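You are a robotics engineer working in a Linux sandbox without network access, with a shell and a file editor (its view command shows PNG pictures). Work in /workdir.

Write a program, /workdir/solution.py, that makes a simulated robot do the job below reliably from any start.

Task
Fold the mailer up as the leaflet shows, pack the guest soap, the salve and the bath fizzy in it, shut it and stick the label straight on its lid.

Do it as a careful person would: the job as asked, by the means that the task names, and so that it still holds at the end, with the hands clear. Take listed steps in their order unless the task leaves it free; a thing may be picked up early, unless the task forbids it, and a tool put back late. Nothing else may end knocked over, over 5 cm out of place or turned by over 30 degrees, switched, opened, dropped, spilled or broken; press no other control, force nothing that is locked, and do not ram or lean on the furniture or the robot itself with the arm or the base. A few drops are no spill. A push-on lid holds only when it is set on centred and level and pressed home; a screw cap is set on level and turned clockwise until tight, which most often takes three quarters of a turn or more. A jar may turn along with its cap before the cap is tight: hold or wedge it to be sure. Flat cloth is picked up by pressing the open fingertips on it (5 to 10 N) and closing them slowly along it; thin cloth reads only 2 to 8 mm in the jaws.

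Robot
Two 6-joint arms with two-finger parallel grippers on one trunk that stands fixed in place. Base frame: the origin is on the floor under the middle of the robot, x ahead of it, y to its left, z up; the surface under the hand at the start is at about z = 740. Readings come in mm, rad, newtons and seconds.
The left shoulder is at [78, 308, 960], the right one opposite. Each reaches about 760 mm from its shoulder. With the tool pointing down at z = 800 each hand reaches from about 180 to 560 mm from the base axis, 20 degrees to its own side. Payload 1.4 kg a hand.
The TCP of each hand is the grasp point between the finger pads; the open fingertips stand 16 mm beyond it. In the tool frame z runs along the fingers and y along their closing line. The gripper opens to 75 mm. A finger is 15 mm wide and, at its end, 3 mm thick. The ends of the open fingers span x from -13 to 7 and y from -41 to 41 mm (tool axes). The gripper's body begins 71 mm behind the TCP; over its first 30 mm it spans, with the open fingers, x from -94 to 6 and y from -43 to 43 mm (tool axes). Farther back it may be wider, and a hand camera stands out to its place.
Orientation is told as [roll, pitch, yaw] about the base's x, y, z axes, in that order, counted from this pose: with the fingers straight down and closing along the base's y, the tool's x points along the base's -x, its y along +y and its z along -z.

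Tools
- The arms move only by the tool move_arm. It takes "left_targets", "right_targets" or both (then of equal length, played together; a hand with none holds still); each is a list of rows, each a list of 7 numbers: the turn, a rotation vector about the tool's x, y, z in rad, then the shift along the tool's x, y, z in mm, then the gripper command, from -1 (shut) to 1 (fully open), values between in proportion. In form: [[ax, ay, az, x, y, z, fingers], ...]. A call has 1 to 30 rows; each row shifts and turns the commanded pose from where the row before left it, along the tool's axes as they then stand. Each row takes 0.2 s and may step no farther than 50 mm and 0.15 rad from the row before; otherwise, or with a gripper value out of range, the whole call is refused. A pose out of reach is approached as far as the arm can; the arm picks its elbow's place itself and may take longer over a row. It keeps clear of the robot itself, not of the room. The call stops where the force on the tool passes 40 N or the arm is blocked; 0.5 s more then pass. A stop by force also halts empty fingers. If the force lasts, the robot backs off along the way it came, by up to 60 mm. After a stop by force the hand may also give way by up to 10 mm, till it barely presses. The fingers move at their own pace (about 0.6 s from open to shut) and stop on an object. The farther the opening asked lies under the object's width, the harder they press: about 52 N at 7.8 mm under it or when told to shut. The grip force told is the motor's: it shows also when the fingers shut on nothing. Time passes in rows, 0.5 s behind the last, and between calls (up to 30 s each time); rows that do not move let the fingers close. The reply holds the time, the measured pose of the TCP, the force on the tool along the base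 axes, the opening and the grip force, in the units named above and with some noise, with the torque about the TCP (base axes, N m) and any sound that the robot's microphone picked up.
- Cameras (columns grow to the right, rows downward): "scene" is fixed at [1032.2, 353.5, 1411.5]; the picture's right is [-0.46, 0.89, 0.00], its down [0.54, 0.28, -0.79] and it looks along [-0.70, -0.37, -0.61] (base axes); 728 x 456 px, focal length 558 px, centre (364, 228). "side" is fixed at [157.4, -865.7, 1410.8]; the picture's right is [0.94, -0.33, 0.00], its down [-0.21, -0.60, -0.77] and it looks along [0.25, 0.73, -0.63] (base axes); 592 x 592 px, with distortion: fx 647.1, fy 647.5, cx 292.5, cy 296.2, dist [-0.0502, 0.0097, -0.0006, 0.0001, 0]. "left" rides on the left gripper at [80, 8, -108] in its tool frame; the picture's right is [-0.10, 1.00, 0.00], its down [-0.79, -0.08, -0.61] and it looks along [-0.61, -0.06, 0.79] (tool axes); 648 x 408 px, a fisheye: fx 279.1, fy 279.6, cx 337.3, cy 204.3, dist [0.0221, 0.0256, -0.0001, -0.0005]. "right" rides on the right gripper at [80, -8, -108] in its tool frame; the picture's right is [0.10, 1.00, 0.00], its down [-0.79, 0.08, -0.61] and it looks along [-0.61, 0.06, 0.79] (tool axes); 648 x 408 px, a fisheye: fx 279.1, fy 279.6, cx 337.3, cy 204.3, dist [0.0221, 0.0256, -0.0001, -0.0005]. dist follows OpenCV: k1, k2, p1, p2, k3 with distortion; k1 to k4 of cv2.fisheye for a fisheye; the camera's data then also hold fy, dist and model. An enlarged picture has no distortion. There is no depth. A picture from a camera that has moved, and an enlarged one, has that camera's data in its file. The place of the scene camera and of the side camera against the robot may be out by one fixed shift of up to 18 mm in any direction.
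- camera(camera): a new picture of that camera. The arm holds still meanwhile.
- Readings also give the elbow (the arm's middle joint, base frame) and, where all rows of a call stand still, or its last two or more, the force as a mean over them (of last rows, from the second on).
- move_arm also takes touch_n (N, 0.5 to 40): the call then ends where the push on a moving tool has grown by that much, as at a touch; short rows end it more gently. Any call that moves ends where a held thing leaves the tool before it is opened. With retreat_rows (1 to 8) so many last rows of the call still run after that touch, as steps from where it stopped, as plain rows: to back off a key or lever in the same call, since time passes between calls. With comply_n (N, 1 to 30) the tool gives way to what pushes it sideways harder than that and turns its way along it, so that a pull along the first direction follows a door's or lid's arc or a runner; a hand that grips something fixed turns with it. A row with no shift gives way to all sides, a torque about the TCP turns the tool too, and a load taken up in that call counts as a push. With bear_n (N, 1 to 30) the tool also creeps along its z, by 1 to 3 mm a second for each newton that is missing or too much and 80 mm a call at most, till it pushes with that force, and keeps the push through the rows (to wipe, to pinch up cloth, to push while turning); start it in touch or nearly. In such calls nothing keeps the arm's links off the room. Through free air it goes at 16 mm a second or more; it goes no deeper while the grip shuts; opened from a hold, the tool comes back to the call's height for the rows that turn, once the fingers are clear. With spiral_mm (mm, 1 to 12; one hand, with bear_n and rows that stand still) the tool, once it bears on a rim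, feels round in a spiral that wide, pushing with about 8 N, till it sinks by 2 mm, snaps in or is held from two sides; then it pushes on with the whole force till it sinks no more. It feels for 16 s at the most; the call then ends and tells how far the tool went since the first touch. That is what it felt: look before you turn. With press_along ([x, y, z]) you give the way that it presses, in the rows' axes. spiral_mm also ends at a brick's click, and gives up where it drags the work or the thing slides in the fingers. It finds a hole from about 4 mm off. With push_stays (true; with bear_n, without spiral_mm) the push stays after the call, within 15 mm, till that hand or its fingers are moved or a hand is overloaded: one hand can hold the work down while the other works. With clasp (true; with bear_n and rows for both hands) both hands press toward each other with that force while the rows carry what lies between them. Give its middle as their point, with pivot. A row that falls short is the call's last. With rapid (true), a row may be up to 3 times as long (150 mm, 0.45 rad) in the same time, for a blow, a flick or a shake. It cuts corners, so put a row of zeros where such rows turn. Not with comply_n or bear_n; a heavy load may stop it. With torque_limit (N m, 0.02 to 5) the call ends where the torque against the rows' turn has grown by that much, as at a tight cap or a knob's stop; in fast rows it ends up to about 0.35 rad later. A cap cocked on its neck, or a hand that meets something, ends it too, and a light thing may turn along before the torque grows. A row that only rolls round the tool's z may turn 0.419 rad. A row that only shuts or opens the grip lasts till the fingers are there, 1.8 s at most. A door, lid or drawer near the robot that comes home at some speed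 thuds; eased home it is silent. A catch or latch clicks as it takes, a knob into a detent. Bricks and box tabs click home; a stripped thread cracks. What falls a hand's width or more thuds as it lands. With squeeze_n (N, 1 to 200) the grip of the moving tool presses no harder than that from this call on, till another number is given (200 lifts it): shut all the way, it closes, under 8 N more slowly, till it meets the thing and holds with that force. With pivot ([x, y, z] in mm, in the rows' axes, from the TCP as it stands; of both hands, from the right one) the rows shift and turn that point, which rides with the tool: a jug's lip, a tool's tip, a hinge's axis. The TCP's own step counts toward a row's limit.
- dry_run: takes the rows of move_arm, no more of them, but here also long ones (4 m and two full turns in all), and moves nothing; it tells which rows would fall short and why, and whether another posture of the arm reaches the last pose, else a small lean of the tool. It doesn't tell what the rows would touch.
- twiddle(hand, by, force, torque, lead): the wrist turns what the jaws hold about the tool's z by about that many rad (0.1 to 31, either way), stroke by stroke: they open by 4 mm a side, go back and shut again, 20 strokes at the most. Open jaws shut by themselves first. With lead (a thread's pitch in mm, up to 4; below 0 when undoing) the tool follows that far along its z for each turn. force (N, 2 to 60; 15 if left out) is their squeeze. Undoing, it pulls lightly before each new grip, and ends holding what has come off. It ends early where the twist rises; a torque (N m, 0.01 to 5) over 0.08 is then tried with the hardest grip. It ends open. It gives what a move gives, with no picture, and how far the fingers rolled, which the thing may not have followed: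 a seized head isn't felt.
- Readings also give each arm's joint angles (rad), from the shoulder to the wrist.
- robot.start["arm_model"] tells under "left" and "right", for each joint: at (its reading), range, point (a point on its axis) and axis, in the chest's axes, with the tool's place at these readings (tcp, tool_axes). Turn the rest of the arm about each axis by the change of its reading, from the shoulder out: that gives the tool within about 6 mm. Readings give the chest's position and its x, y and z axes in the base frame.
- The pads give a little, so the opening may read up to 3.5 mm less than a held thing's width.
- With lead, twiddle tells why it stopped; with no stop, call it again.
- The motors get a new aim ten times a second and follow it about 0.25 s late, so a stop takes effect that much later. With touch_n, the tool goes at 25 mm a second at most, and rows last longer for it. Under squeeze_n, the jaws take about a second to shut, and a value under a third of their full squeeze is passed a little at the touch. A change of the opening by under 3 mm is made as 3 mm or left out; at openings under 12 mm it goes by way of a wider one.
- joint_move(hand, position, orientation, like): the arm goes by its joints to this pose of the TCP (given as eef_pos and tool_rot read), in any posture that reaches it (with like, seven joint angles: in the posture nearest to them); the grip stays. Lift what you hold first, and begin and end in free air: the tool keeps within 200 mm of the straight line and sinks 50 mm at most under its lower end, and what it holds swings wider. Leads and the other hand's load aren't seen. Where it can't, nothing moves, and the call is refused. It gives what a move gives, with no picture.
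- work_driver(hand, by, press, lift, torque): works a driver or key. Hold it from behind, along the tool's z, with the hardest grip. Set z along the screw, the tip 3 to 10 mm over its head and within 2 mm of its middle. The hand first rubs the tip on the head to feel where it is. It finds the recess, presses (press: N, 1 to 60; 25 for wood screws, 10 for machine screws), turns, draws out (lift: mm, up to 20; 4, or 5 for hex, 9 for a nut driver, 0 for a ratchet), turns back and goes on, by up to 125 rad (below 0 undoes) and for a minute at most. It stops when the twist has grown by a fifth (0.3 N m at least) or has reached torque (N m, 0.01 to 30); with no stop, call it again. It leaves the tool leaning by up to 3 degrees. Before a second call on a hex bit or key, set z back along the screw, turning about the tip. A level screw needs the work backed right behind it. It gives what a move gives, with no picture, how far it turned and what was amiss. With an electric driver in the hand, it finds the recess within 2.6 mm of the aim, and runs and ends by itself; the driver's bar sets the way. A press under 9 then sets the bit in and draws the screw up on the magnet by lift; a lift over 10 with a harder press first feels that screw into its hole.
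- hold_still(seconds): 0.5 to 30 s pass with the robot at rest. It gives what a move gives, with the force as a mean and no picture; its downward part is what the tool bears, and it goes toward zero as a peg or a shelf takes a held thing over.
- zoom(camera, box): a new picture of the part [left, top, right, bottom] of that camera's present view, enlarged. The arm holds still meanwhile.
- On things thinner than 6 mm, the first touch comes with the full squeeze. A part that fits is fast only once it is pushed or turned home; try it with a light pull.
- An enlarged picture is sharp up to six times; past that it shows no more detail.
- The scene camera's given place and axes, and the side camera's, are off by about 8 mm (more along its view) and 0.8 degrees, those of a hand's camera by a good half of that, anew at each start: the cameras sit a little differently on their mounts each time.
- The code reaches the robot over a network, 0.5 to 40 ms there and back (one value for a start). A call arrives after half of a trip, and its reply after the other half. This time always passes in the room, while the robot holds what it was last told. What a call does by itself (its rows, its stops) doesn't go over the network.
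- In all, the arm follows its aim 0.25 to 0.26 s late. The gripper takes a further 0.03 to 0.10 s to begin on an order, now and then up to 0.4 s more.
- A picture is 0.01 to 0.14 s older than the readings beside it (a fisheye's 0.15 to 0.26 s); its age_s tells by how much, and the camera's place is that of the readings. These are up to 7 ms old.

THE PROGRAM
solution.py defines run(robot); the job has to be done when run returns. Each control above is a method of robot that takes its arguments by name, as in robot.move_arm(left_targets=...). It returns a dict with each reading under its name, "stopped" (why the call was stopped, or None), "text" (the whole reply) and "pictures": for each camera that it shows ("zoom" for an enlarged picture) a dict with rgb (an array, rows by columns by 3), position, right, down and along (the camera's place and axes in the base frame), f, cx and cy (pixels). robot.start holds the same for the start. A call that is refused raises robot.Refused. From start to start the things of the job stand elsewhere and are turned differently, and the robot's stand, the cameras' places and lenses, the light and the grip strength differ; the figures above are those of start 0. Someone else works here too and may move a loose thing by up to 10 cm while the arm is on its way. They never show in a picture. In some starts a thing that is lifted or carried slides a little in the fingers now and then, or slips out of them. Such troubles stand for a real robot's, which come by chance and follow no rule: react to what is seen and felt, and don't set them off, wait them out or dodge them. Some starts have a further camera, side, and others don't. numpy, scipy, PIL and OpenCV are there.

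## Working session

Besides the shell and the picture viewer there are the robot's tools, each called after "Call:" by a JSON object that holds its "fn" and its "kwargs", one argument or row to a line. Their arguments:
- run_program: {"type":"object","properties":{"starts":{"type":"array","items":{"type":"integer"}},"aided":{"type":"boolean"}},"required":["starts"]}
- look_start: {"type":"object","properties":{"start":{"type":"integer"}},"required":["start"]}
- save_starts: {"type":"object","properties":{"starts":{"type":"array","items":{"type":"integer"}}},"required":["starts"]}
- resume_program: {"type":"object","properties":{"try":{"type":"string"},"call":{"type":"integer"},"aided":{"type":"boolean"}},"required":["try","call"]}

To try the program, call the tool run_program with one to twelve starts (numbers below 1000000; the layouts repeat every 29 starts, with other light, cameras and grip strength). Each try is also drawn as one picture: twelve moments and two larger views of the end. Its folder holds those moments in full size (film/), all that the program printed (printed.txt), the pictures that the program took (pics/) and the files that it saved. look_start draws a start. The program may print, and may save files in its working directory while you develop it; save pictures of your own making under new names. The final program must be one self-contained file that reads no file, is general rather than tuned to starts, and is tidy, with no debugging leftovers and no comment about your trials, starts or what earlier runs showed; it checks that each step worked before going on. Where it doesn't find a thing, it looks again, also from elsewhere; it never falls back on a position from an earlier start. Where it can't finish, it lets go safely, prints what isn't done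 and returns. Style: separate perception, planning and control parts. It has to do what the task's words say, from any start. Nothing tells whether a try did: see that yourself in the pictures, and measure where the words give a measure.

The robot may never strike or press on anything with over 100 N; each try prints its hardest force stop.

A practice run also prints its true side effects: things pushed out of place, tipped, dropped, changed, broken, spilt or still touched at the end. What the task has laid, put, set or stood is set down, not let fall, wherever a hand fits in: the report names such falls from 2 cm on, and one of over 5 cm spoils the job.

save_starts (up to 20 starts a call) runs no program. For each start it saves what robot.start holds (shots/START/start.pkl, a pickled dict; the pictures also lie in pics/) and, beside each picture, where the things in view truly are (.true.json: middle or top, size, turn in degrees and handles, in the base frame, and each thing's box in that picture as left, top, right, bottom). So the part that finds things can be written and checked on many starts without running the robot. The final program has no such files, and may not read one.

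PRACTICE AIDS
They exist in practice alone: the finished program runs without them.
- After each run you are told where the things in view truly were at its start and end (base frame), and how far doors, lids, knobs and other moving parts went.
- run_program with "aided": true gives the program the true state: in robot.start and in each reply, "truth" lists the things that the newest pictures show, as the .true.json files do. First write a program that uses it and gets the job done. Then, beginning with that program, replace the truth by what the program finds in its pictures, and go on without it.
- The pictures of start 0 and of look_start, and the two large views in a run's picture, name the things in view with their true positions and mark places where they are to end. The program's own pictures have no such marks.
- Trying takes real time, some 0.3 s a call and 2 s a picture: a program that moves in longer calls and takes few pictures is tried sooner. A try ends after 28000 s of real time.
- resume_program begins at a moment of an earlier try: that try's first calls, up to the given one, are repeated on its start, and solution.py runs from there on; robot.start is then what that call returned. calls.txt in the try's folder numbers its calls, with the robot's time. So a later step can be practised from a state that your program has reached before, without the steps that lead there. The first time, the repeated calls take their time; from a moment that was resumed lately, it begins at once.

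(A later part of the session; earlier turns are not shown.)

```bash
cd /workdir && sed -i 's/20 if name in loose else 0.8 if name in PANELS else 0.4/20 if name in loose else 0.4/' src/34_folded.py; sed -n 110,174p src/30_view.py; sed -n 197,225p src/30_view.py; sed -n 95,175p src/20_arm.py
```

```text
        mask = np.zeros((620 * self.SCALE, 660 * self.SCALE), np.uint8)
        shapes = [(panel.outline, 1) for panel in PANELS.values()] + [(slot, 0) for slot in SLOTS]
        for shape, value in shapes:
            corners = np.round((shape - self.ORIGIN) * self.SCALE * 16).astype(np.int32)
            cv2.fillPoly(mask, [corners], value, shift=4)
        inside, outside = (cv2.distanceTransform(m, cv2.DIST_L2, 0) for m in (mask, 1 - mask))
        self.field = cv2.GaussianBlur(np.where(mask, 1 - inside, outside), (0, 0), 1) / self.SCALE

    def distance(self, points):
        cells = (points[..., :2] - self.ORIGIN) * self.SCALE
        return ndimage.map_coordinates(self.field, [cells[..., 1], cells[..., 0]], order=1,
                                       mode="nearest", output=float)


OUTLINE = Outline()


def table_grid(step, z=TABLE_Z):
    x, y = np.meshgrid(np.arange(0, 900, step), np.arange(-750, 750, step), indexing="ij")
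    return np.stack([x, y, np.full(x.shape, z)], -1).astype(float)


def find_shape(views, colours, distance, height=0.0, yaws=(0,), allowed=lambda x, y: True):
    """Where, roughly, a level shape lies that has this signed distance function, and how well it shows (up to 1)."""
    step, half = 5, 60
    grid = table_grid(step, TABLE_Z + height)
    votes, weights = 0.0, 1e-3
    for view in views:
        pixels, rays = view.pixels(grid), grid - view.pose[:3, 3]
        weight = view.shows(pixels) * view.focal.prod() * np.abs(rays[..., 2]) / np.linalg.norm(rays, axis=-1) ** 3
        votes, weights = votes + weight * sample(view.evidence(*colours), pixels), weights + weight
    votes = np.pad(votes / weights, half).astype(np.float32)
    offsets = step * np.stack(np.mgrid[-half:half + 1, -half:half + 1], -1)
    best = (None, -np.inf)
    for yaw in yaws:
        distances = distance(offsets @ on_table(0, 0, yaw)[:2, :2])
        inside, around = distances < 0, (distances > 5) & (distances < 25)
        template = (inside / inside.sum() - around / around.sum()).astype(np.float32) / 2
        scores = cv2.matchTemplate(votes, template, cv2.TM_CCORR) * allowed(grid[..., 0], grid[..., 1])
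        cell = np.unravel_index(scores.argmax(), scores.shape)
        if scores[cell] > best[1]:
            best = (on_table(*grid[cell][:2], yaw), scores[cell])
    return best


def find_blank(views):
    return find_shape(views, ("teal", "wood"), OUTLINE.distance, yaws=range(-180, 180, 3))[0]


def same_blank(first, second):
    """Whether the blank lies at the same place in two pictures of a fixed camera."""
    before, after = (view.evidence("teal", "wood") for view in (first, second))
    return (before * after < 0).sum() < 0.02 * (before > 0).sum()


def fingertip_ray(views, mount):
    """The direction in which a hand's camera sees the corner of its shut fingers, which are dark in every picture."""
    view = views[0]
    window = view.pixels(apply(view.pose @ inverse(mount), TIP_CORNER)) + np.mgrid[-30:30:0.25, -30:30:0.25].T
    brightest = np.max([sample(view.rgb[..., 1], window) for view in views], 0)
    dark = window[brightest < np.percentile(brightest, (3, 75)).mean()]
    top = dark[:, 1].min()
    return view.local_rays((dark[dark[:, 1] < top + 3, 0].mean(), top))[0]


def locate_camera(view, blank):
    """The camera's pose in the frame of the flat blank, or None if the outline does not fit."""
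    borders, _ = teal_borders(view)
    if len(borders) < 200:
        return None
    rays, guess = view.local_rays(borders), inverse(blank) @ view.pose
    reach = np.linalg.norm(guess[:3, 3])

    def moved(x):
        return pose(guess[:3, 3] + x[:3], rotation(x[3:] / reach) @ guess[:3, :3])

    def misfit(x, stiffness):
        camera = moved(x)
        directions = rays @ camera[:3, :3].T
        ranges = (CARD - camera[2, 3]) / np.minimum(directions[:, 2], -0.05)
        distances = OUTLINE.distance(camera[:3, 3] + directions * ranges[:, None])
        return np.r_[distances * np.median(ranges) / ranges, stiffness * x]

    x = np.zeros(6)
    for tolerance, stiffness in ((10, 1), (3, 0.3), (1, 0.03), (0.4, 0.003)):
        x = least_squares(misfit, x, loss="cauchy", f_scale=tolerance, args=(stiffness,),
                          max_nfev=30).x
    fitting = np.abs(misfit(x, 0)[:-6]) < 1.2
    return moved(x) if fitting.sum() > 200 and fitting.mean() > 0.55 else None


    SPREAD = np.r_[0.5, 1, 1, 4, 3, 3,                  # joint offsets, degrees
                   0.01, 0.1, 0.15, 0.5, 0.3, 0.01,     # sag, degrees per N m
                   0.01, 0.01, 0.01, 0.25, 0.25, 0.01,  # play, degrees
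                   15, 10, 5, 0.4, 0.6, 0.4,            # shift of the hand (mm) and tilt of the base (degrees)
                   3, 4, 6, 0.5, 0.5, 0.5]              # camera, mm and degrees
    LONGEST_SHIFT = 0.15                                # rad; the shift fades where it would take more of a joint

    def __init__(self, hand, mount):
        self.hand = hand
        self.mount = mount
        self.errors = np.zeros(len(self.SPREAD))
        self.trim = np.zeros(6), np.zeros(3)

    def tip_at(self, angles, torques):
        offset, sag, play, base, _ = self.errors.reshape(5, 6)
        tip, points, directions = arm_chain(angles)
        jacobian = np.c_[np.cross(directions, tip[:3, 3] - points), directions].T
        shift = np.linalg.solve(jacobian + 1e-6 * np.eye(6), np.r_[base[:3], 0, 0, 0])
        shift /= max(1, np.abs(shift).max() / self.LONGEST_SHIFT)
        tip = arm_chain(angles + shift + np.radians(offset + sag * torques + play * np.tanh(torques / 0.1)))[0]
        tilt = rotation(np.radians(base[3:]))
        return as_right(self.hand, pose(SHOULDER - tilt @ SHOULDER, tilt) @ tip)

    def camera_on(self, tip):
        slip = self.errors[-6:]
        return tip @ self.mount @ pose(slip[:3], rotation(np.radians(slip[3:])))

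    def trim_at(self, angles):
        there, shift = self.trim
        return shift * np.exp(-np.sum(((angles - there) * JOINT_LEVER / 250) ** 2))

    def correct(self, read, shift):
        """The hand was seen this far from where it was thought to be; that holds for like postures, too."""
        angles = joint_angles(self.hand, read)
        self.trim = angles, self.trim_at(angles) + shift

    def true_pose(self, read):
        angles = joint_angles(self.hand, read)
        nominal = as_right(self.hand, arm_chain(angles)[0])
        return pose(self.trim_at(angles)) @ read @ inverse(nominal) @ self.tip_at(angles, gravity_torques(angles))

    def read_pose(self, true):
        read = true
        for _ in range(4):
            read = read @ inverse(self.true_pose(read)) @ true
        return read

    def misread(self, tip):
        """How far from its true place the hand's body is read."""
        return apply(self.read_pose(tip), -TIP_FROM_WRIST / 2) - apply(tip, -TIP_FROM_WRIST / 2)


def calibrate(models, sightings, tip_rays, blank):
    """Fit the arm models to (hand, read pose, camera pose in the box frame) triples.

    Returns the blank's frame and the root mean square of what is left unexplained (mm).
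    """
    postures = [joint_angles(hand, read) for hand, read, _ in sightings]
    torques = [gravity_torques(angles) for angles in postures]

    def misfit(x):
        for hand, share in zip(HANDS, x[3:].reshape(2, -1)):
            models[hand].errors = share * ArmModel.SPREAD
        box, rows, drift = on_table(*x[:3]), [], np.zeros(2)
        for (hand, read, seen), angles, torque in zip(sightings, postures, torques):
            tip = models[hand].tip_at(angles, torque)
            drift += (tip - read)[:2, 3] / len(sightings)
            gap = inverse(box @ seen) @ models[hand].camera_on(tip)
            rows += [apply(gap, (0, 0, 150)) - (0, 0, 150), 150 * rotation_vector(gap[:3, :3])]
        rows += [300 * (unit(apply(inverse(models[hand].camera_on(np.eye(4))), TIP_CORNER)) - ray)
                 for hand, ray in tip_rays.items()]
        return np.r_[np.ravel(rows) / 0.4, x[3:], drift / 3]

    best = np.r_[place_of(blank), np.zeros(2 * len(ArmModel.SPREAD))]
    for loss in ("soft_l1", "cauchy"):
        best = least_squares(misfit, best, loss=loss, f_scale=2, max_nfev=25, ftol=1e-4).x
    left_over = misfit(best)[:6 * len(sightings)] * 0.4
    return on_table(*best[:3]), float(np.sqrt(np.mean(left_over ** 2)))
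```

```bash
cd /workdir && cat > tmp/o5.py <<'EOF'
from vw import *
import inspect
src=inspect.getsource(lib.teal_borders)
def variant(m): exec(src.replace('(is_teal(image) | (view.colours == "teal"))',m),lib.__dict__)
for d in ('085_start2','087_start16','087_start15','087_start11','087_start7','085_start8'):
    V=load('runs/'+d,'survey')
    for v in V: v.rgb=(v.rgb*v.gain).astype(np.float32)
    V=[v for v in V if v.box[0,3]>1]; R=[]
    for m in('is_teal(image)','(view.colours == "teal")'):
        variant(m); R.append([lib.locate_camera(v,v.box) for v in V])
    print(d,[sum(r is not None for r in X) for X in R],np.sort([np.linalg.norm(apply(a@inverse(b),(0,0,0))) for a,b in zip(*R) if a is not None and b is not None])[[0,8,-3,-2,-1]].round(2).tolist())
EOF
./py tmp/o5.py
```

```text
085_start2 [19, 19] [0.01, 0.02, 0.04, 0.06, 0.12]
087_start16 [21, 21] [0.0, 0.02, 0.06, 0.07, 0.11]
087_start15 [20, 20] [0.01, 0.03, 0.06, 0.09, 0.27]
087_start11 [21, 21] [0.0, 0.03, 0.11, 0.16, 0.27]
087_start7 [21, 21] [0.01, 0.02, 0.11, 0.13, 0.22]
085_start8 [21, 21] [0.01, 0.03, 0.07, 0.11, 0.11]
```

```bash
cd /workdir && cat > tmp/e.py <<'EOF'
from rep import *
rep('src/30_view.py','(is_teal(image) | (view.colours == "teal"))','(view.colours == "teal")')
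cut('src/30_view.py','def is_teal(','def is_wood(','')
rep('src/20_arm.py','''    """Fit the arm models to (hand, read pose, camera pose in the box frame) triples.

    Returns the blank's frame and the root mean square of what is left unexplained (mm).
    """''','''    """Fit the arm models to (hand, read pose, camera pose in the box frame) triples; returns the blank's frame."""''',
'''    left_over = misfit(best)[:6 * len(sightings)] * 0.4
    return on_table(*best[:3]), float(np.sqrt(np.mean(left_over ** 2)))''','''    adopt(best)
    return on_table(*best[:3])''',
'''    def misfit(x):
        for hand, share in zip(HANDS, x[3:].reshape(2, -1)):
            models[hand].errors = share * ArmModel.SPREAD
''','''    def adopt(x):
        for hand, share in zip(HANDS, x[3:].reshape(2, -1)):
            models[hand].errors = share * ArmModel.SPREAD

    def misfit(x):
        adopt(x)
''')
rep('exp/dev.py',"(len(s),fmt(place_of(r[0])),round(r[1],2))","(len(s),fmt(place_of(r)))")
rep('src/60_job.py','self.box, _ = calibrate','self.box = calibrate',
 'self.line_up(hand, fold_ear(wall, self.angles[wall], degrees)[0][0], wall)','self.line_up(hand, fold_ear(wall, self.angles[wall], degrees)[0][0], "back")')
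cut('src/60_job.py','    def peel_label(','        self.go("right", stroke[:2])\n        self.go("right", stroke[2:], 30)\n        self.approach','''    def peel_label(self):
        """Take the label off its feeder by its free end; returns the hold with which to lay it."""
        for _ in attempts("the label's feeder doesn't stay in its place"):
            self.label = self.search("right", find_label, ["label"])["label"]
            self.room.set_feeder(self.label)
            take, lay = self.face_label_hand()
            self.approach("right", placed(inverse(self.box) @ self.label, take_label(take))[0])
            seen = fit_thing([self.look("right")], "label", self.label)
            if seen is not None and separation(seen, self.label)[0] < 12:
                self.go("right", placed(inverse(self.box) @ blend(self.label, seen, 0.5), take_label(take)))
                return lay

    def fetch_label(self):
        """Bring the label over the lid and see how it hangs in the fingers; returns the stroke that lays it."""
        for _ in attempts("the label doesn't come off its feeder"):
            hold = self.peel_label()
            self.line_up("right", placed(LABEL_SPOT, lay_label(hold))[0])
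            over_lid = apply(self.box @ LABEL_SPOT, (0, 0, 40))
            self.travel({"left": viewing_pose(self.room, "left", over_lid, self.obstacles("left"))})
            hanging = self.rig.tip("right") @ hanging_label(hold)
            views = [view for camera, view in self.mailer_views().items() if camera != "right"]
            seen = fit_thing(views, "held label", hanging)
            if seen is not None:
                return placed(moved(LABEL_SPOT, *place_of(inverse(seen) @ hanging)), lay_label(hold))
            self.rest("left")

    def stick_label(self):
        stroke = self.fetch_label()
''')
EOF
./py tmp/e.py; ./py tmp/b1.py 2 0; python build.py exp/all.py
```

```text
216 rms [0.99, 1.08, 0.46] p95 [2.2 2.  0.8] time 0.6 share min [0.93, 0.93, 0.95, 0.95, 0.96]
085/1 304 seat_sid  lo98(90); 085/2 323 seat_sid  lo73(90); 085/8 159 raise_wa -3,-7,2; 085/8 342 seat_sid  ro102(90); 087/11 152 raise_wa 0,-4,-0; 087/13 332 seat_sid  ro95(90); 087/14 378 seat_sid  ro76(90); 087/15 468 fold_fla  rf75(94)
```

Call:
{"fn": "run_program", "kwargs": {
  "starts": [6,7,9,10,12,14,18,19],
  "aided": true
}}

```text
start 6: the program ran to its end; ended at 818 s after 542 calls; force stops 0; side effects: none; picture: runs/089_start6/film.png
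truly, at the start (base frame, mm): mailer middle [226.0, -90.0, 741.0], turned -100.0 degrees; guest soap middle [346.0, 340.0, 757.0], turned 126.0 degrees; mailer inside top [230.0, -91.0, 743.0], turned -100.0 degrees; salve middle [423.0, 350.0, 756.0], turned 118.0 degrees; bath fizzy middle [427.0, 431.0, 756.0], turned -57.0 degrees; label middle [388.0, -433.0, 815.0], turned -60.0 degrees; mailer back wall middle [311.0, -105.0, 741.0], turned to -0.0 degrees (shut 90.0, open 0.0); mailer lid middle [393.0, -119.0, 741.0], turned to -0.0 degrees (shut 90.0, open 0.0); mailer left back ear middle [330.0, 13.0, 741.0], turned to 0.0 degrees (shut 90.0, open 0.0); mailer left lid wing middle [413.0, -13.0, 741.0], turned to 0.0 degrees (shut 90.0, open 0.0); mailer right back ear middle [289.0, -223.0, 741.0], turned to 0.0 degrees (shut 90.0, open 0.0); mailer left outer wall middle [248.0, 35.0, 741.0], turned to -0.0 degrees (shut 90.0, open 0.0); mailer right lid wing middle [376.0, -226.0, 741.0], turned to 0.0 degrees (shut 90.0, open 0.0); mailer tuck flap middle [472.0, -133.0, 741.0], turned to -0.0 degrees (shut 90.0, open 0.0); mailer left wall top middle [254.0, 67.0, 741.0], turned to 0.0 degrees (shut 90.0, open 0.0); mailer left inner wall middle [259.0, 99.0, 741.0], turned to 0.0 degrees (shut 90.0, open 0.0)
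truly, at the end (base frame, mm): mailer middle [392.0, -26.0, 741.0], turned -84.0 degrees; label middle [392.0, -49.0, 799.0], turned -83.0 degrees; label feeder middle [421.0, -413.0, 777.0], turned -60.0 degrees; gift order tray middle [393.0, 370.0, 747.0], turned 123.0 degrees; mailer right wall top middle [402.0, -121.0, 800.0], turned to 81.5 degrees (shut 90.0, open 0.0); mailer left wall top middle [382.0, 69.0, 800.0], turned to 80.4 degrees (shut 90.0, open 0.0); mailer right front ear middle [370.0, -124.0, 770.0], turned to 89.5 degrees (shut 90.0, open 0.0); mailer right outer wall middle [402.0, -124.0, 771.0], turned to 89.6 degrees (shut 90.0, open 0.0); mailer left outer wall middle [382.0, 72.0, 771.0], turned to 89.6 degrees (shut 90.0, open 0.0); mailer right inner wall middle [401.0, -117.0, 772.0], turned to 97.7 degrees (shut 90.0, open 0.0); mailer right lid wing middle [401.0, -112.0, 776.0], turned to 91.2 degrees (shut 90.0, open 0.0); mailer left inner wall middle [383.0, 65.0, 772.0], turned to 98.8 degrees (shut 90.0, open 0.0); mailer left lid wing middle [384.0, 61.0, 776.0], turned to 89.2 degrees (shut 90.0, open 0.0); mailer front wall middle [335.0, -32.0, 770.0], turned to 89.2 degrees (shut 90.0, open 0.0); mailer tuck flap middle [338.0, -31.0, 769.0], turned to 88.4 degrees (shut 90.0, open 0.0); mailer lid middle [392.0, -26.0, 797.0], turned to 91.2 degrees (shut 90.0, open 0.0)
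truly, parts that move: mailer back wall turns from 90 (shut) to 0 (open) degrees: -0 at the start, -0 to 91.3 on the way, 91.2 at the end; mailer lid turns from 90 (shut) to 0 (open) degrees: -0 at the start, -4 to 91.2 on the way, 91.2 at the end; mailer left back ear turns from 90 (shut) to 0 (open) degrees: 0 at the start, -0.1 to 126 on the way, 89.5 at the end; mailer left lid wing turns from 90 (shut) to 0 (open) degrees: 0 at the start, 0 to 165 on the way, 89.2 at the end; mailer right back ear turns from 90 (shut) to 0 (open) degrees: 0 at the start, 0 to 135 on the way, 89.5 at the end; mailer left outer wall turns from 90 (shut) to 0 (open) degrees: -0 at the start, -5.1 to 90.4 on the way, 89.6 at the end; mailer right lid wing turns from 90 (shut) to 0 (open) degrees: 0 at the start, -5 to 165 on the way, 91.2 at the end; mailer tuck flap turns from 90 (shut) to 0 (open) degrees: -0 at the start, -1 to 144.7 on the way, 88.4 at the end

start 7: the program ran to its end; ended at 784 s after 519 calls; force stops 0; side effects: none; picture: runs/089_start7/film.png
truly, at the start (base frame, mm): mailer middle [421.0, -43.0, 741.0], turned -95.0 degrees; guest soap middle [693.0, 312.0, 757.0], turned -30.0 degrees; mailer inside top [425.0, -43.0, 743.0], turned -95.0 degrees; salve middle [627.0, 271.0, 756.0], turned -38.0 degrees; bath fizzy middle [657.0, 195.0, 756.0], turned 147.0 degrees; label middle [602.0, -473.0, 815.0], turned -65.0 degrees; body wash bottle middle [299.0, 617.0, 1155.0], turned 3.0 degrees; mailer right front ear middle [328.0, -155.0, 741.0], turned to -0.0 degrees (shut 90.0, open 0.0); mailer front wall middle [336.0, -36.0, 741.0], turned to 0.0 degrees (shut 90.0, open 0.0); body wash bottle middle [241.0, 663.0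, 1155.0], turned 1.0 degrees; mailer right outer wall middle [411.0, -170.0, 741.0], turned to -0.0 degrees (shut 90.0, open 0.0); mailer right wall top middle [408.0, -202.0, 741.0], turned to 0.0 degrees (shut 90.0, open 0.0); body wash bottle middle [418.0, 618.0, 1155.0], turned -3.0 degrees; body wash bottle middle [359.0, 663.0, 1155.0], turned -1.0 degrees; body lotion bottle middle [299.0, 616.0, 842.0], turned 0.0 degrees; mailer right inner wall middle [406.0, -234.0, 741.0], turned to 0.0 degrees (shut 90.0, open 0.0)
truly, at the end (base frame, mm): label middle [602.0, -473.0, 815.0], turned -65.0 degrees; label feeder middle [636.0, -457.0, 777.0], turned -65.0 degrees; mailer left wall top middle [389.0, 108.0, 800.0], turned to 80.7 degrees (shut 90.0, open 0.0); mailer left outer wall middle [389.0, 112.0, 771.0], turned to 89.6 degrees (shut 90.0, open 0.0); mailer left inner wall middle [389.0, 105.0, 772.0], turned to 98.5 degrees (shut 90.0, open 0.0); mailer left lid wing middle [390.0, 101.0, 776.0], turned to 89.2 degrees (shut 90.0, open 0.0); body lotion bottle middle [299.0, 616.0, 842.0], turned 0.0 degrees; body wash bottle middle [299.0, 617.0, 1155.0], turned 3.0 degrees; body lotion bottle middle [182.0, 611.0, 842.0], turned 1.0 degrees; body lotion bottle middle [417.0, 614.0, 842.0], turned 1.0 degrees; mailer lid middle [390.0, 13.0, 797.0], turned to 91.0 degrees (shut 90.0, open 0.0); mailer front wall middle [333.0, 13.0, 770.0], turned to 89.1 degrees (shut 90.0, open 0.0); body wash bottle middle [418.0, 618.0, 1155.0], turned -3.0 degrees; mailer tuck flap middle [336.0, 13.0, 769.0], turned to 88.5 degrees (shut 90.0, open 0.0); body lotion bottle middle [360.0, 656.0, 842.0], turned 7.0 degrees; body wash bottle middle [241.0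, 663.0, 1155.0], turned 1.0 degrees
truly, parts that move: mailer right front ear turns from 90 (shut) to 0 (open) degrees: -0 at the start, -0 to 158 on the way, 89.5 at the end; mailer front wall turns from 90 (shut) to 0 (open) degrees: 0 at the start, 0 to 96.6 on the way, 89.1 at the end; mailer right outer wall turns from 90 (shut) to 0 (open) degrees: -0 at the start, -6.4 to 90.4 on the way, 89.6 at the end; mailer right wall top turns from 90 (shut) to 0 (open) degrees: 0 at the start, -2.1 to 89 on the way, 79.2 at the end; mailer right inner wall turns from 90 (shut) to 0 (open) degrees: 0 at the start, -1.5 to 108.1 on the way, 100 at the end; mailer left inner wall turns from 90 (shut) to 0 (open) degrees: 0 at the start, -1.1 to 107.9 on the way, 98.5 at the end; mailer left front ear turns from 90 (shut) to 0 (open) degrees: -0 at the start, -0.7 to 138.4 on the way, 89.5 at the end; mailer left wall top turns from 90 (shut) to 0 (open) degrees: 0 at the start, -1.6 to 99.3 on the way, 80.7 at the end

start 9: the program ran to its end; ended at 782 s after 524 calls; force stops 0; side effects: none; picture: runs/089_start9/film.png
truly, at the start (base frame, mm): mailer middle [259.0, -78.0, 741.0], turned -107.0 degrees; guest soap middle [397.0, 395.0, 757.0], turned 7.0 degrees; mailer inside top [263.0, -79.0, 743.0], turned -107.0 degrees; salve middle [369.0, 323.0, 756.0], turned -1.0 degrees; bath fizzy middle [438.0, 281.0, 756.0], turned -176.0 degrees; label middle [341.0, -442.0, 815.0], turned -103.0 degrees; mailer front wall middle [178.0, -52.0, 741.0], turned to 0.0 degrees (shut 90.0, open 0.0); mailer back wall middle [341.0, -104.0, 741.0], turned to -0.0 degrees (shut 90.0, open 0.0); mailer left outer wall middle [298.0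, 44.0, 741.0], turned to -0.0 degrees (shut 90.0, open 0.0); mailer left front ear middle [215.0, 62.0, 741.0], turned to -0.0 degrees (shut 90.0, open 0.0); mailer left back ear middle [375.0, 11.0, 741.0], turned to 0.0 degrees (shut 90.0, open 0.0); mailer left inner wall middle [317.0, 105.0, 741.0], turned to 0.0 degrees (shut 90.0, open 0.0); gift order tray middle [401.0, 340.0, 747.0], turned 4.0 degrees; mailer left wall top middle [307.0, 75.0, 741.0], turned to 0.0 degrees (shut 90.0, open 0.0); mailer right outer wall middle [221.0, -199.0, 741.0], turned to -0.0 degrees (shut 90.0, open 0.0); mailer right front ear middle [143.0, -167.0, 741.0], turned to -0.0 degrees (shut 90.0, open 0.0)
truly, at the end (base frame, mm): mailer middle [383.0, -3.0, 741.0], turned -90.0 degrees; label middle [383.0, -27.0, 799.0], turned -91.0 degrees; gift order tray middle [401.0, 340.0, 747.0], turned 4.0 degrees; label feeder middle [378.0, -450.0, 777.0], turned -103.0 degrees; mailer right wall top middle [383.0, -98.0, 800.0], turned to 81.4 degrees (shut 90.0, open 0.0); mailer left wall top middle [383.0, 92.0, 800.0], turned to 80.3 degrees (shut 90.0, open 0.0); mailer right outer wall middle [383.0, -101.0, 771.0], turned to 89.6 degrees (shut 90.0, open 0.0); mailer right inner wall middle [383.0, -94.0, 772.0], turned to 97.8 degrees (shut 90.0, open 0.0); mailer left outer wall middle [383.0, 96.0, 771.0], turned to 89.6 degrees (shut 90.0, open 0.0); mailer right lid wing middle [384.0, -90.0, 776.0], turned to 90.6 degrees (shut 90.0, open 0.0); mailer left inner wall middle [383.0, 89.0, 772.0], turned to 98.9 degrees (shut 90.0, open 0.0); mailer left lid wing middle [383.0, 84.0, 776.0], turned to 89.9 degrees (shut 90.0, open 0.0); mailer right back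 ear middle [414.0, -98.0, 769.0], turned to 89.5 degrees (shut 90.0, open 0.0); body lotion bottle middle [267.0, 614.0, 842.0], turned 1.0 degrees; body wash bottle middle [268.0, 618.0, 1155.0], turned -3.0 degrees; body lotion bottle middle [383.0, 611.0, 842.0], turned -2.0 degrees
truly, parts that move: mailer front wall turns from 90 (shut) to 0 (open) degrees: 0 at the start, 0 to 95.9 on the way, 89.1 at the end; mailer back wall turns from 90 (shut) to 0 (open) degrees: -0 at the start, -0 to 91.3 on the way, 91.3 at the end; mailer left outer wall turns from 90 (shut) to 0 (open) degrees: -0 at the start, -7 to 90.4 on the way, 89.6 at the end; mailer left front ear turns from 90 (shut) to 0 (open) degrees: -0 at the start, -0 to 142.9 on the way, 89.5 at the end; mailer left back ear turns from 90 (shut) to 0 (open) degrees: 0 at the start, -0.2 to 128.1 on the way, 89.5 at the end; mailer left inner wall turns from 90 (shut) to 0 (open) degrees: 0 at the start, -1.6 to 107.9 on the way, 98.9 at the end; mailer left wall top turns from 90 (shut) to 0 (open) degrees: 0 at the start, -2.2 to 99.2 on the way, 80.3 at the end; mailer right outer wall turns from 90 (shut) to 0 (open) degrees: -0 at the start, -7.1 to 90.4 on the way, 89.6 at the end

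start 10: the program ran to its end; ended at 772 s after 515 calls; force stops 0; side effects: none; picture: runs/089_start10/film.png
truly, at the start (base frame, mm): mailer middle [268.0, -75.0, 741.0], turned -61.0 degrees; guest soap middle [346.0, 281.0, 757.0], turned 123.0 degrees; mailer inside top [271.0, -73.0, 743.0], turned -61.0 degrees; salve middle [423.0, 288.0, 756.0], turned 115.0 degrees; bath fizzy middle [430.0, 369.0, 756.0], turned -60.0 degrees; label middle [373.0, -353.0, 815.0], turned -110.0 degrees; mailer right outer wall middle [329.0, -187.0, 741.0], turned to -0.0 degrees (shut 90.0, open 0.0); mailer back wall middle [343.0, -34.0, 741.0], turned to -0.0 degrees (shut 90.0, open 0.0); mailer right back ear middle [399.0, -139.0, 741.0], turned to 0.0 degrees (shut 90.0, open 0.0); mailer right wall top middle [345.0, -215.0, 741.0], turned to 0.0 degrees (shut 90.0, open 0.0); mailer left back ear middle [284.0, 70.0, 741.0], turned to 0.0 degrees (shut 90.0, open 0.0); mailer left lid wing middle [365.0, 102.0, 741.0], turned to 0.0 degrees (shut 90.0, open 0.0); mailer front wall middle [193.0, -116.0, 741.0], turned to 0.0 degrees (shut 90.0, open 0.0); mailer right front ear middle [252.0, -221.0, 741.0], turned to -0.0 degrees (shut 90.0, open 0.0); mailer right inner wall middle [360.0, -243.0, 741.0], turned to 0.0 degrees (shut 90.0, open 0.0); mailer left inner wall middle [175.0, 93.0, 741.0], turned to 0.0 degrees (shut 90.0, open 0.0)
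truly, at the end (base frame, mm): mailer middle [385.0, -10.0, 741.0], turned -89.0 degrees; label middle [386.0, -35.0, 799.0], turned -89.0 degrees; label feeder middle [409.0, -366.0, 777.0], turned -110.0 degrees; gift order tray middle [393.0, 317.0, 747.0], turned 118.0 degrees; mailer right wall top middle [386.0, -105.0, 800.0], turned to 81.8 degrees (shut 90.0, open 0.0); mailer right outer wall middle [386.0, -109.0, 771.0], turned to 89.6 degrees (shut 90.0, open 0.0); mailer left wall top middle [384.0, 85.0, 800.0], turned to 80.4 degrees (shut 90.0, open 0.0); mailer right inner wall middle [386.0, -102.0, 772.0], turned to 97.4 degrees (shut 90.0, open 0.0); mailer right lid wing middle [387.0, -97.0, 776.0], turned to 91.1 degrees (shut 90.0, open 0.0); mailer left front ear middle [352.0, 85.0, 770.0], turned to 89.5 degrees (shut 90.0, open 0.0); mailer left outer wall middle [384.0, 88.0, 771.0], turned to 89.6 degrees (shut 90.0, open 0.0); mailer left inner wall middle [384.0, 81.0, 772.0], turned to 98.8 degrees (shut 90.0, open 0.0); mailer left lid wing middle [384.0, 77.0, 776.0], turned to 89.0 degrees (shut 90.0, open 0.0); mailer lid middle [386.0, -10.0, 797.0], turned to 91.1 degrees (shut 90.0, open 0.0); mailer front wall middle [328.0, -11.0, 770.0], turned to 89.1 degrees (shut 90.0, open 0.0); mailer tuck flap middle [331.0, -11.0, 769.0], turned to 88.5 degrees (shut 90.0, open 0.0)
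truly, parts that move: mailer right outer wall turns from 90 (shut) to 0 (open) degrees: -0 at the start, -4.8 to 90.4 on the way, 89.6 at the end; mailer back wall turns from 90 (shut) to 0 (open) degrees: -0 at the start, -0 to 91.3 on the way, 91.3 at the end; mailer right back ear turns from 90 (shut) to 0 (open) degrees: 0 at the start, 0 to 136.9 on the way, 89.5 at the end; mailer right wall top turns from 90 (shut) to 0 (open) degrees: 0 at the start, -1.3 to 97.9 on the way, 81.8 at the end; mailer left back ear turns from 90 (shut) to 0 (open) degrees: 0 at the start, -1.4 to 127.4 on the way, 89.5 at the end; mailer left lid wing turns from 90 (shut) to 0 (open) degrees: 0 at the start, 0 to 165.4 on the way, 89 at the end; mailer front wall turns from 90 (shut) to 0 (open) degrees: 0 at the start, 0 to 96.8 on the way, 89.1 at the end; mailer right front ear turns from 90 (shut) to 0 (open) degrees: -0 at the start, -0 to 155 on the way, 89.5 at the end

start 12: the program ran to its end; ended at 780 s after 538 calls; force stops 0; side effects: none; picture: runs/089_start12/film.png
truly, at the start (base frame, mm): mailer middle [384.0, -6.0, 741.0], turned -85.0 degrees; guest soap middle [316.0, 333.0, 757.0], turned 109.0 degrees; mailer inside top [388.0, -5.0, 743.0], turned -85.0 degrees; salve middle [393.0, 321.0, 756.0], turned 101.0 degrees; bath fizzy middle [419.0, 397.0, 756.0], turned -74.0 degrees; label middle [420.0, -360.0, 815.0], turned -58.0 degrees; mailer front wall middle [299.0, -13.0, 741.0], turned to 0.0 degrees (shut 90.0, open 0.0); mailer left inner wall middle [367.0, 185.0, 741.0], turned to 0.0 degrees (shut 90.0, open 0.0); mailer left wall top middle [370.0, 154.0, 741.0], turned to 0.0 degrees (shut 90.0, open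 0.0); mailer right front ear middle [310.0, -132.0, 741.0], turned to -0.0 degrees (shut 90.0, open 0.0); mailer left outer wall middle [373.0, 121.0, 741.0], turned to -0.0 degrees (shut 90.0, open 0.0); gift order tray middle [369.0, 348.0, 747.0], turned 106.0 degrees; mailer left front ear middle [289.0, 106.0, 741.0], turned to -0.0 degrees (shut 90.0, open 0.0); mailer right outer wall middle [395.0, -133.0, 741.0], turned to -0.0 degrees (shut 90.0, open 0.0); mailer left back ear middle [457.0, 121.0, 741.0], turned to 0.0 degrees (shut 90.0, open 0.0); mailer right wall top middle [398.0, -165.0, 741.0], turned to 0.0 degrees (shut 90.0, open 0.0)
truly, at the end (base frame, mm): mailer middle [402.0, 5.0, 741.0], turned -86.0 degrees; mailer inside top [406.0, 5.0, 743.0], turned -86.0 degrees; label middle [459.0, -69.0, 801.0], turned -99.0 degrees; mailer right wall top middle [408.0, -90.0, 800.0], turned to 81.6 degrees (shut 90.0, open 0.0); mailer right lid wing middle [408.0, -82.0, 778.0], turned to 90.8 degrees (shut 90.0, open 0.0); mailer right inner wall middle [408.0, -86.0, 772.0], turned to 97.6 degrees (shut 90.0, open 0.0); mailer right outer wall middle [409.0, -93.0, 771.0], turned to 89.6 degrees (shut 90.0, open 0.0); mailer lid middle [403.0, 5.0, 799.0], turned to 89.7 degrees (shut 90.0, open 0.0); mailer tuck flap middle [349.0, 2.0, 773.0], turned to 89.9 degrees (shut 90.0, open 0.0); mailer front wall middle [346.0, 1.0, 770.0], turned to 89.4 degrees (shut 90.0, open 0.0); mailer left wall top middle [397.0, 100.0, 800.0], turned to 80.3 degrees (shut 90.0, open 0.0); mailer left lid wing middle [397.0, 92.0, 778.0], turned to 89.6 degrees (shut 90.0, open 0.0); mailer back wall middle [458.0, 8.0, 771.0], turned to 91.0 degrees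 (shut 90.0, open 0.0); mailer left inner wall middle [397.0, 96.0, 772.0], turned to 98.9 degrees (shut 90.0, open 0.0); mailer left front ear middle [365.0, 98.0, 769.0], turned to 89.5 degrees (shut 90.0, open 0.0); mailer left outer wall middle [396.0, 103.0, 771.0], turned to 89.6 degrees (shut 90.0, open 0.0)
truly, parts that move: mailer front wall turns from 90 (shut) to 0 (open) degrees: 0 at the start, 0 to 96.9 on the way, 89.4 at the end; mailer left inner wall turns from 90 (shut) to 0 (open) degrees: 0 at the start, -1.4 to 107.4 on the way, 98.9 at the end; mailer left wall top turns from 90 (shut) to 0 (open) degrees: 0 at the start, -2.1 to 99.3 on the way, 80.3 at the end; mailer right front ear turns from 90 (shut) to 0 (open) degrees: -0 at the start, -0 to 156.2 on the way, 89.5 at the end; mailer left outer wall turns from 90 (shut) to 0 (open) degrees: -0 at the start, -6.7 to 90.4 on the way, 89.6 at the end; mailer left front ear turns from 90 (shut) to 0 (open) degrees: -0 at the start, -0 to 143.2 on the way, 89.5 at the end; mailer right outer wall turns from 90 (shut) to 0 (open) degrees: -0 at the start, -4.7 to 90.4 on the way, 89.6 at the end; mailer left back ear turns from 90 (shut) to 0 (open) degrees: 0 at the start, -0.9 to 129.9 on the way, 89.5 at the end

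start 14: the program ran to its end; ended at 227 s after 169 calls; force stops 0; side effects: wj mailer right dust is still touched; picture: runs/089_start14/film.png
truly, at the start (base frame, mm): mailer middle [417.0, -109.0, 741.0], turned -101.0 degrees; guest soap middle [441.0, 313.0, 757.0], turned 26.0 degrees; mailer inside top [421.0, -110.0, 743.0], turned -101.0 degrees; salve middle [438.0, 236.0, 756.0], turned 18.0 degrees; bath fizzy middle [517.0, 218.0, 756.0], turned -157.0 degrees; label middle [548.0, -496.0, 815.0], turned -74.0 degrees; mailer right front ear middle [312.0, -211.0, 741.0], turned to -0.0 degrees (shut 90.0, open 0.0); body wash bottle middle [299.0, 617.0, 1155.0], turned 3.0 degrees; mailer right outer wall middle [393.0, -235.0, 741.0], turned to -0.0 degrees (shut 90.0, open 0.0); mailer right wall top middle [387.0, -266.0, 741.0], turned to 0.0 degrees (shut 90.0, open 0.0); body wash bottle middle [183.0, 619.0, 1155.0], turned 0.0 degrees; mailer front wall middle [333.0, -93.0, 741.0], turned to 0.0 degrees (shut 90.0, open 0.0); mailer right inner wall middle [381.0, -298.0, 741.0], turned to 0.0 degrees (shut 90.0, open 0.0); body lotion bottle middle [299.0, 616.0, 842.0], turned 0.0 degrees; body wash bottle middle [241.0, 663.0, 1155.0], turned 1.0 degrees; mailer right back ear middle [477.0, -243.0, 741.0], turned to 0.0 degrees (shut 90.0, open 0.0)
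truly, at the end (base frame, mm): mailer middle [369.0, -84.0, 759.0], turned -103.0 degrees; guest soap middle [441.0, 313.0, 757.0], turned 26.0 degrees; mailer inside top [372.0, -85.0, 761.0], turned -103.0 degrees; salve middle [438.0, 236.0, 756.0], turned 18.0 degrees; bath fizzy middle [517.0, 218.0, 756.0], turned -157.0 degrees; label middle [548.0, -496.0, 815.0], turned -74.0 degrees; mailer right lid wing middle [479.0, -222.0, 832.0], turned to 28.4 degrees (shut 90.0, open 0.0); mailer left front ear middle [316.0, 52.0, 746.0], turned to 1.3 degrees (shut 90.0, open 0.0); mailer front wall middle [288.0, -64.0, 739.0], turned to -0.0 degrees (shut 90.0, open 0.0); mailer right back ear middle [421.0, -220.0, 773.0], turned to 0.0 degrees (shut 90.0, open 0.0); mailer left outer wall middle [397.0, 40.0, 767.0], turned to 0.7 degrees (shut 90.0, open 0.0); mailer left wall top middle [404.0, 72.0, 769.0], turned to 1.3 degrees (shut 90.0, open 0.0); mailer lid middle [509.0, -120.0, 831.0], turned to 35.6 degrees (shut 90.0, open 0.0); mailer tuck flap middle [558.0, -135.0, 893.0], turned to 0.1 degrees (shut 90.0, open 0.0); mailer left inner wall middle [411.0, 102.0, 772.0], turned to 1.3 degrees (shut 90.0, open 0.0); mailer back wall middle [449.0, -104.0, 780.0], turned to 1.7 degrees (shut 90.0, open 0.0)
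truly, parts that move: mailer right front ear turns from 90 (shut) to 0 (open) degrees: -0 at the start, -0 to -0 on the way, 0 at the end; mailer right outer wall turns from 90 (shut) to 0 (open) degrees: -0 at the start, -0 to -0 on the way, 0 at the end; mailer right wall top turns from 90 (shut) to 0 (open) degrees: 0 at the start, -0.1 to 0 on the way, -0.1 at the end; mailer front wall turns from 90 (shut) to 0 (open) degrees: 0 at the start, 0 to 0 on the way, -0 at the end; mailer right inner wall turns from 90 (shut) to 0 (open) degrees: 0 at the start, 0 to 0.1 on the way, 0.1 at the end; mailer right back ear turns from 90 (shut) to 0 (open) degrees: 0 at the start, 0 to 0 on the way, 0 at the end; mailer left front ear turns from 90 (shut) to 0 (open) degrees: -0 at the start, -0 to 3.4 on the way, 1.3 at the end; mailer left outer wall turns from 90 (shut) to 0 (open) degrees: -0 at the start, -0 to 4.2 on the way, 0.7 at the end

start 18: the program ran to its end; ended at 571 s after 412 calls; force stops 1, the hardest at 41 N; side effects: wj mailer left front ear is still touched; wj mailer left back ear is still touched; wj mailer right side is still touched; wj mailer right inner is still touched; picture: runs/089_start18/film.png
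truly, at the start (base frame, mm): mailer middle [493.0, -88.0, 741.0], turned -122.0 degrees; guest soap middle [539.0, 281.0, 757.0], turned 161.0 degrees; mailer inside top [496.0, -90.0, 743.0], turned -122.0 degrees; salve middle [596.0, 334.0, 756.0], turned 153.0 degrees; bath fizzy middle [553.0, 402.0, 756.0], turned -22.0 degrees; label middle [501.0, -384.0, 815.0], turned -114.0 degrees; body wash bottle middle [299.0, 668.0, 1155.0], turned 3.0 degrees; body lotion bottle middle [182.0, 661.0, 842.0], turned 1.0 degrees; body lotion bottle middle [299.0, 666.0, 842.0], turned 0.0 degrees; body wash bottle middle [418.0, 668.0, 1155.0], turned -3.0 degrees; body wash bottle middle [358.0, 713.0, 1155.0], turned -1.0 degrees; body lotion bottle middle [417.0, 664.0, 842.0], turned 1.0 degrees; body lotion bottle middle [359.0, 706.0, 842.0], turned 7.0 degrees; body lotion bottle middle [124.0, 706.0, 842.0], turned 5.0 degrees; mailer right inner wall middle [390.0, -249.0, 741.0], turned to 0.0 degrees (shut 90.0, open 0.0); label feeder middle [536.0, -399.0, 777.0], turned -114.0 degrees
truly, at the end (base frame, mm): mailer middle [393.0, -7.0, 742.0], turned -90.0 degrees; guest soap middle [539.0, 281.0, 757.0], turned 161.0 degrees; mailer inside top [397.0, -7.0, 743.0], turned -90.0 degrees; salve middle [596.0, 334.0, 756.0], turned 153.0 degrees; bath fizzy middle [553.0, 402.0, 756.0], turned -22.0 degrees; label middle [501.0, -384.0, 815.0], turned -114.0 degrees; mailer right front ear middle [360.0, -102.0, 770.0], turned to 89.4 degrees (shut 90.0, open 0.0); mailer left front ear middle [362.0, 88.0, 770.0], turned to 91.7 degrees (shut 90.0, open 0.0); mailer right inner wall middle [392.0, -86.0, 782.0], turned to 105.4 degrees (shut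 90.0, open 0.0); mailer right wall top middle [392.0, -104.0, 803.0], turned to 42.6 degrees (shut 90.0, open 0.0); mailer right outer wall middle [392.0, -106.0, 771.0], turned to 88.3 degrees (shut 90.0, open 0.0); mailer left back ear middle [429.0, 87.0, 772.0], turned to 91.7 degrees (shut 90.0, open 0.0); mailer left outer wall middle [394.0, 121.0, 742.0], turned to 0.8 degrees (shut 90.0, open 0.0); mailer right back ear middle [427.0, -102.0, 773.0], turned to 89.2 degrees (shut 90.0, open 0.0); mailer left wall top middle [394.0, 153.0, 742.0], turned to 0.4 degrees (shut 90.0, open 0.0); mailer front wall middle [336.0, -6.0, 771.0], turned to 89.1 degrees (shut 90.0, open 0.0)
truly, parts that move: mailer right inner wall turns from 90 (shut) to 0 (open) degrees: 0 at the start, -0.7 to 114.6 on the way, 105.4 at the end; mailer right wall top turns from 90 (shut) to 0 (open) degrees: 0 at the start, -1.2 to 77.2 on the way, 42.6 at the end; mailer right outer wall turns from 90 (shut) to 0 (open) degrees: -0 at the start, -4 to 90.8 on the way, 88.3 at the end; mailer right front ear turns from 90 (shut) to 0 (open) degrees: -0 at the start, -0 to 152.9 on the way, 89.4 at the end; mailer right back ear turns from 90 (shut) to 0 (open) degrees: 0 at the start, 0 to 131.4 on the way, 89.2 at the end; mailer right lid wing turns from 90 (shut) to 0 (open) degrees: 0 at the start, -5.2 to 50 on the way, 7.5 at the end; mailer front wall turns from 90 (shut) to 0 (open) degrees: 0 at the start, 0 to 97.4 on the way, 89.1 at the end; mailer left front ear turns from 90 (shut) to 0 (open) degrees: -0 at the start, -0 to 142.2 on the way, 91.7 at the end

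start 19: the program ran to its end; ended at 611 s after 415 calls; force stops 0; side effects: wj gift tin was dropped, not set down; salve was let fall 11 cm into its place; picture: runs/089_start19/film.png
truly, at the start (base frame, mm): mailer middle [291.0, -41.0, 741.0], turned -114.0 degrees; guest soap middle [469.0, 232.0, 757.0], turned 118.0 degrees; mailer inside top [295.0, -42.0, 743.0], turned -114.0 degrees; salve middle [546.0, 232.0, 756.0], turned 110.0 degrees; bath fizzy middle [560.0, 312.0, 756.0], turned -65.0 degrees; label middle [415.0, -429.0, 815.0], turned -118.0 degrees; body lotion bottle middle [267.0, 614.0, 842.0], turned 1.0 degrees; mailer right back ear middle [319.0, -184.0, 741.0], turned to 0.0 degrees (shut 90.0, open 0.0); mailer back wall middle [370.0, -76.0, 741.0], turned to -0.0 degrees (shut 90.0, open 0.0); mailer right outer wall middle [239.0, -157.0, 741.0], turned to -0.0 degrees (shut 90.0, open 0.0); body lotion bottle middle [149.0, 616.0, 842.0], turned 0.0 degrees; mailer right wall top middle [226.0, -186.0, 741.0], turned to 0.0 degrees (shut 90.0, open 0.0); body lotion bottle middle [384.0, 611.0, 842.0], turned -2.0 degrees; body lotion bottle middle [210.0, 656.0, 842.0], turned 7.0 degrees; mailer right lid wing middle [402.0, -209.0, 741.0], turned to 0.0 degrees (shut 90.0, open 0.0); body lotion bottle middle [327.0, 656.0, 842.0], turned 4.0 degrees
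truly, at the end (base frame, mm): mailer middle [364.0, -49.0, 741.0], turned -93.0 degrees; guest soap middle [361.0, -48.0, 755.0], turned 177.0 degrees; mailer inside top [368.0, -49.0, 743.0], turned -93.0 degrees; salve middle [463.0, 39.0, 751.0], turned -77.0 degrees; bath fizzy middle [563.0, 318.0, 756.0], turned -67.0 degrees; label middle [415.0, -429.0, 815.0], turned -118.0 degrees; body lotion bottle middle [619.0, 613.0, 842.0], turned 2.0 degrees; body lotion bottle middle [503.0, 614.0, 842.0], turned 3.0 degrees; body lotion bottle middle [561.0, 656.0, 842.0], turned 1.0 degrees; mailer right lid wing middle [413.0, -160.0, 855.0], turned to 10.0 degrees (shut 90.0, open 0.0); gift order tray middle [519.0, 264.0, 747.0], turned 113.0 degrees; body lotion bottle middle [443.0, 656.0, 842.0], turned -5.0 degrees; mailer right wall top middle [359.0, -144.0, 800.0], turned to 80.2 degrees (shut 90.0, open 0.0); body lotion bottle middle [384.0, 611.0, 842.0], turned -2.0 degrees; mailer right outer wall middle [359.0, -147.0, 771.0], turned to 89.6 degrees (shut 90.0, open 0.0); mailer right inner wall middle [360.0, -140.0, 772.0], turned to 98.9 degrees (shut 90.0, open 0.0)
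truly, parts that move: mailer right back ear turns from 90 (shut) to 0 (open) degrees: 0 at the start, 0 to 135.9 on the way, 89.5 at the end; mailer back wall turns from 90 (shut) to 0 (open) degrees: -0 at the start, -0 to 89.4 on the way, 89.4 at the end; mailer right outer wall turns from 90 (shut) to 0 (open) degrees: -0 at the start, -6.5 to 90.4 on the way, 89.6 at the end; mailer right wall top turns from 90 (shut) to 0 (open) degrees: 0 at the start, -1.9 to 93.6 on the way, 80.2 at the end; mailer right lid wing turns from 90 (shut) to 0 (open) degrees: 0 at the start, -4.2 to 56.4 on the way, 10 at the end; mailer right inner wall turns from 90 (shut) to 0 (open) degrees: 0 at the start, -1.3 to 107.2 on the way, 98.9 at the end; mailer left inner wall turns from 90 (shut) to 0 (open) degrees: 0 at the start, -1.5 to 111.1 on the way, 98.5 at the end; mailer left front ear turns from 90 (shut) to 0 (open) degrees: -0 at the start, -0 to 141.5 on the way, 89.5 at the end
```

```bash
cd /workdir && ./s.sh 3; python tmp/errs.py 089
```

```text
05:15
--- runs/089_start10
   !![498] right hand out of reach, approached as far as the arm can: row 20 (row 20: the arm would meet the robot's body; short by 8.0 mm and 0.052 rad)
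    fit stuck label 4.5,0.0,1.5,0.0
===== end call 515
FINISHED
--- runs/089_start12
   !![512] right hand out of reach, approached as far as the arm can: row 13 (row 13: joint 6 at its end (1 is at the shoulder); short by 4.0 mm and 0.122 rad)
   !![514] right hand out of reach, approached as far as the arm can: row 1 (row 1: joint 6 at its end (1 is at the shoulder); short by 3.0 mm and 0.105 rad)
   !![516] right hand out of reach, approached as far as the arm can: row 1 (row 1: joint 6 at its end (1 is at the shoulder); short by 4.0 mm and 0.122 rad)
   !![518] right hand out of reach, approached as far as the arm can: row 1 (row 1: joint 6 at its end (1 is at the shoulder); short by 4.0 mm and 0.105 rad)
   !![520] right hand out of reach, approached as far as the arm can: row 1 (row 1: joint 6 at its end (1 is at the shoulder); short by 4.0 mm and 0.105 rad)
   !![534] right hand out of reach, approached as far as the arm can: row 1 (row 1: joint 6 at its end (1 is at the shoulder); short by 5.0 mm and 0.087 rad)
FAILED stick_label an arm can't get to its pose
#534 t780 at L(-10,-28,148) F(-2,-3,0) g0.0 R(82,-31,106) F(-2,-0,-0) g0.0 |  | off -1,-1,0 z0 tilt0
--- runs/089_start14
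#164 t226 raise_walls L(-69,-83,33) F(4,2,-2) g0.0 R(106,126,95) F(1,5,-2) g2.1 | rf=28 lfe=1 lo=1 lid=36 | off -5,-14,1 z18 tilt14
FAILED raise_walls the front wall was missed
#165 t227 at L(-70,-84,32) F(3,2,-2) g0.0 R(106,126,95) F(1,4,-3) g2.1 |  | off -5,-14,1 z18 tilt14
--- runs/089_start18
   !![408] stopped in row 4 (right hand): the force on the tool passed its limit at 41 N (the readings are from after the stop); the commanded pose is now the measured on
   !![408] stopped in row 4 (right hand): the force on the tool passed its limit at 41 N (the readings are from after the stop); the commanded pose is now the measured one
FAILED fold_right_side an arm was held up (stopped in row 4 (right hand): the force on the tool passed its limit at 41 N (the readings are from after the stop); the commanded pose is now the measured 
#408 t571 at L(-102,6,7) F(-1,1,2) g2.3 R(76,-21,36) F(-2,3,-4) g27.1 | rfe=89 ri=105 rt=43 ro=89 rbe=89 | off -11,3,0 z1 tilt0
--- runs/089_start19
   !![110] left hand out of reach, approached as far as the arm can: row 9 (row 9: the arm would meet the robot's body; short by 3.0 mm and 0.017 rad)
   !![113] left hand out of reach, approached as far as the arm can: row 2 (row 2: the arm would meet the robot's body; short by 4.0 mm and 0.0 rad)
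   !![116] left hand out of reach, approached as far as the arm can: row 2 (row 2: the arm would meet the robot's body; short by 3.0 mm and 0.0 rad)
   !![141] left hand out of reach, approached as far as the arm can: row 7 (row 7: the arm would meet the robot's body; short by 5.0 mm and 0.017 rad)
   !![411] the left forearm leant on something, up to 13 N | stopped in row 12 (left hand): the arm was blocked (forearm on something outside); the commanded pose is now 
   !![411] the left forearm leant on something, up to 13 N | stopped in row 12 (left hand): the arm was blocked (forearm on something outside); the commanded pose is now the measured one
FAILED pack an arm was held up (stopped in row 12 (left hand): the arm was blocked (forearm on something outside); the commanded pose is now the measured one)
#411 t611 at L(-551,207,45) F(4,-7,-2) g70.2 R(264,-54,220) F(0,1,1) g0.0 |  | off 0,-0,-0 z0 tilt0
--- runs/089_start6
    fit stuck label 1.5,-4.0,1.0,0.0
===== end call 542
FINISHED
--- runs/089_start7
    fit label 5.0,17.0,0.0,0.0
FAILED stick_label the label's feeder doesn't stay in its place
#515 t784 at L(-301,-97,221) F(0,-3,-2) g0.0 R(503,147,84) F(2,1,-2) g28.3 |  | off -0,0,0 z0 tilt0
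--- runs/089_start9
    fit stuck label 3.5,-1.0,0.5,0.0
===== end call 524
FINISHED
089_start12 #470 shut_lid  lid82(91)
089_start14 #162 raise_wal  back23(1)
089_start6 #152 raise_wal -2,-7,1
089_start7 #472 shut_lid  lid82(91)
089_start9 #157 raise_wal -2,-5,-1
230
```

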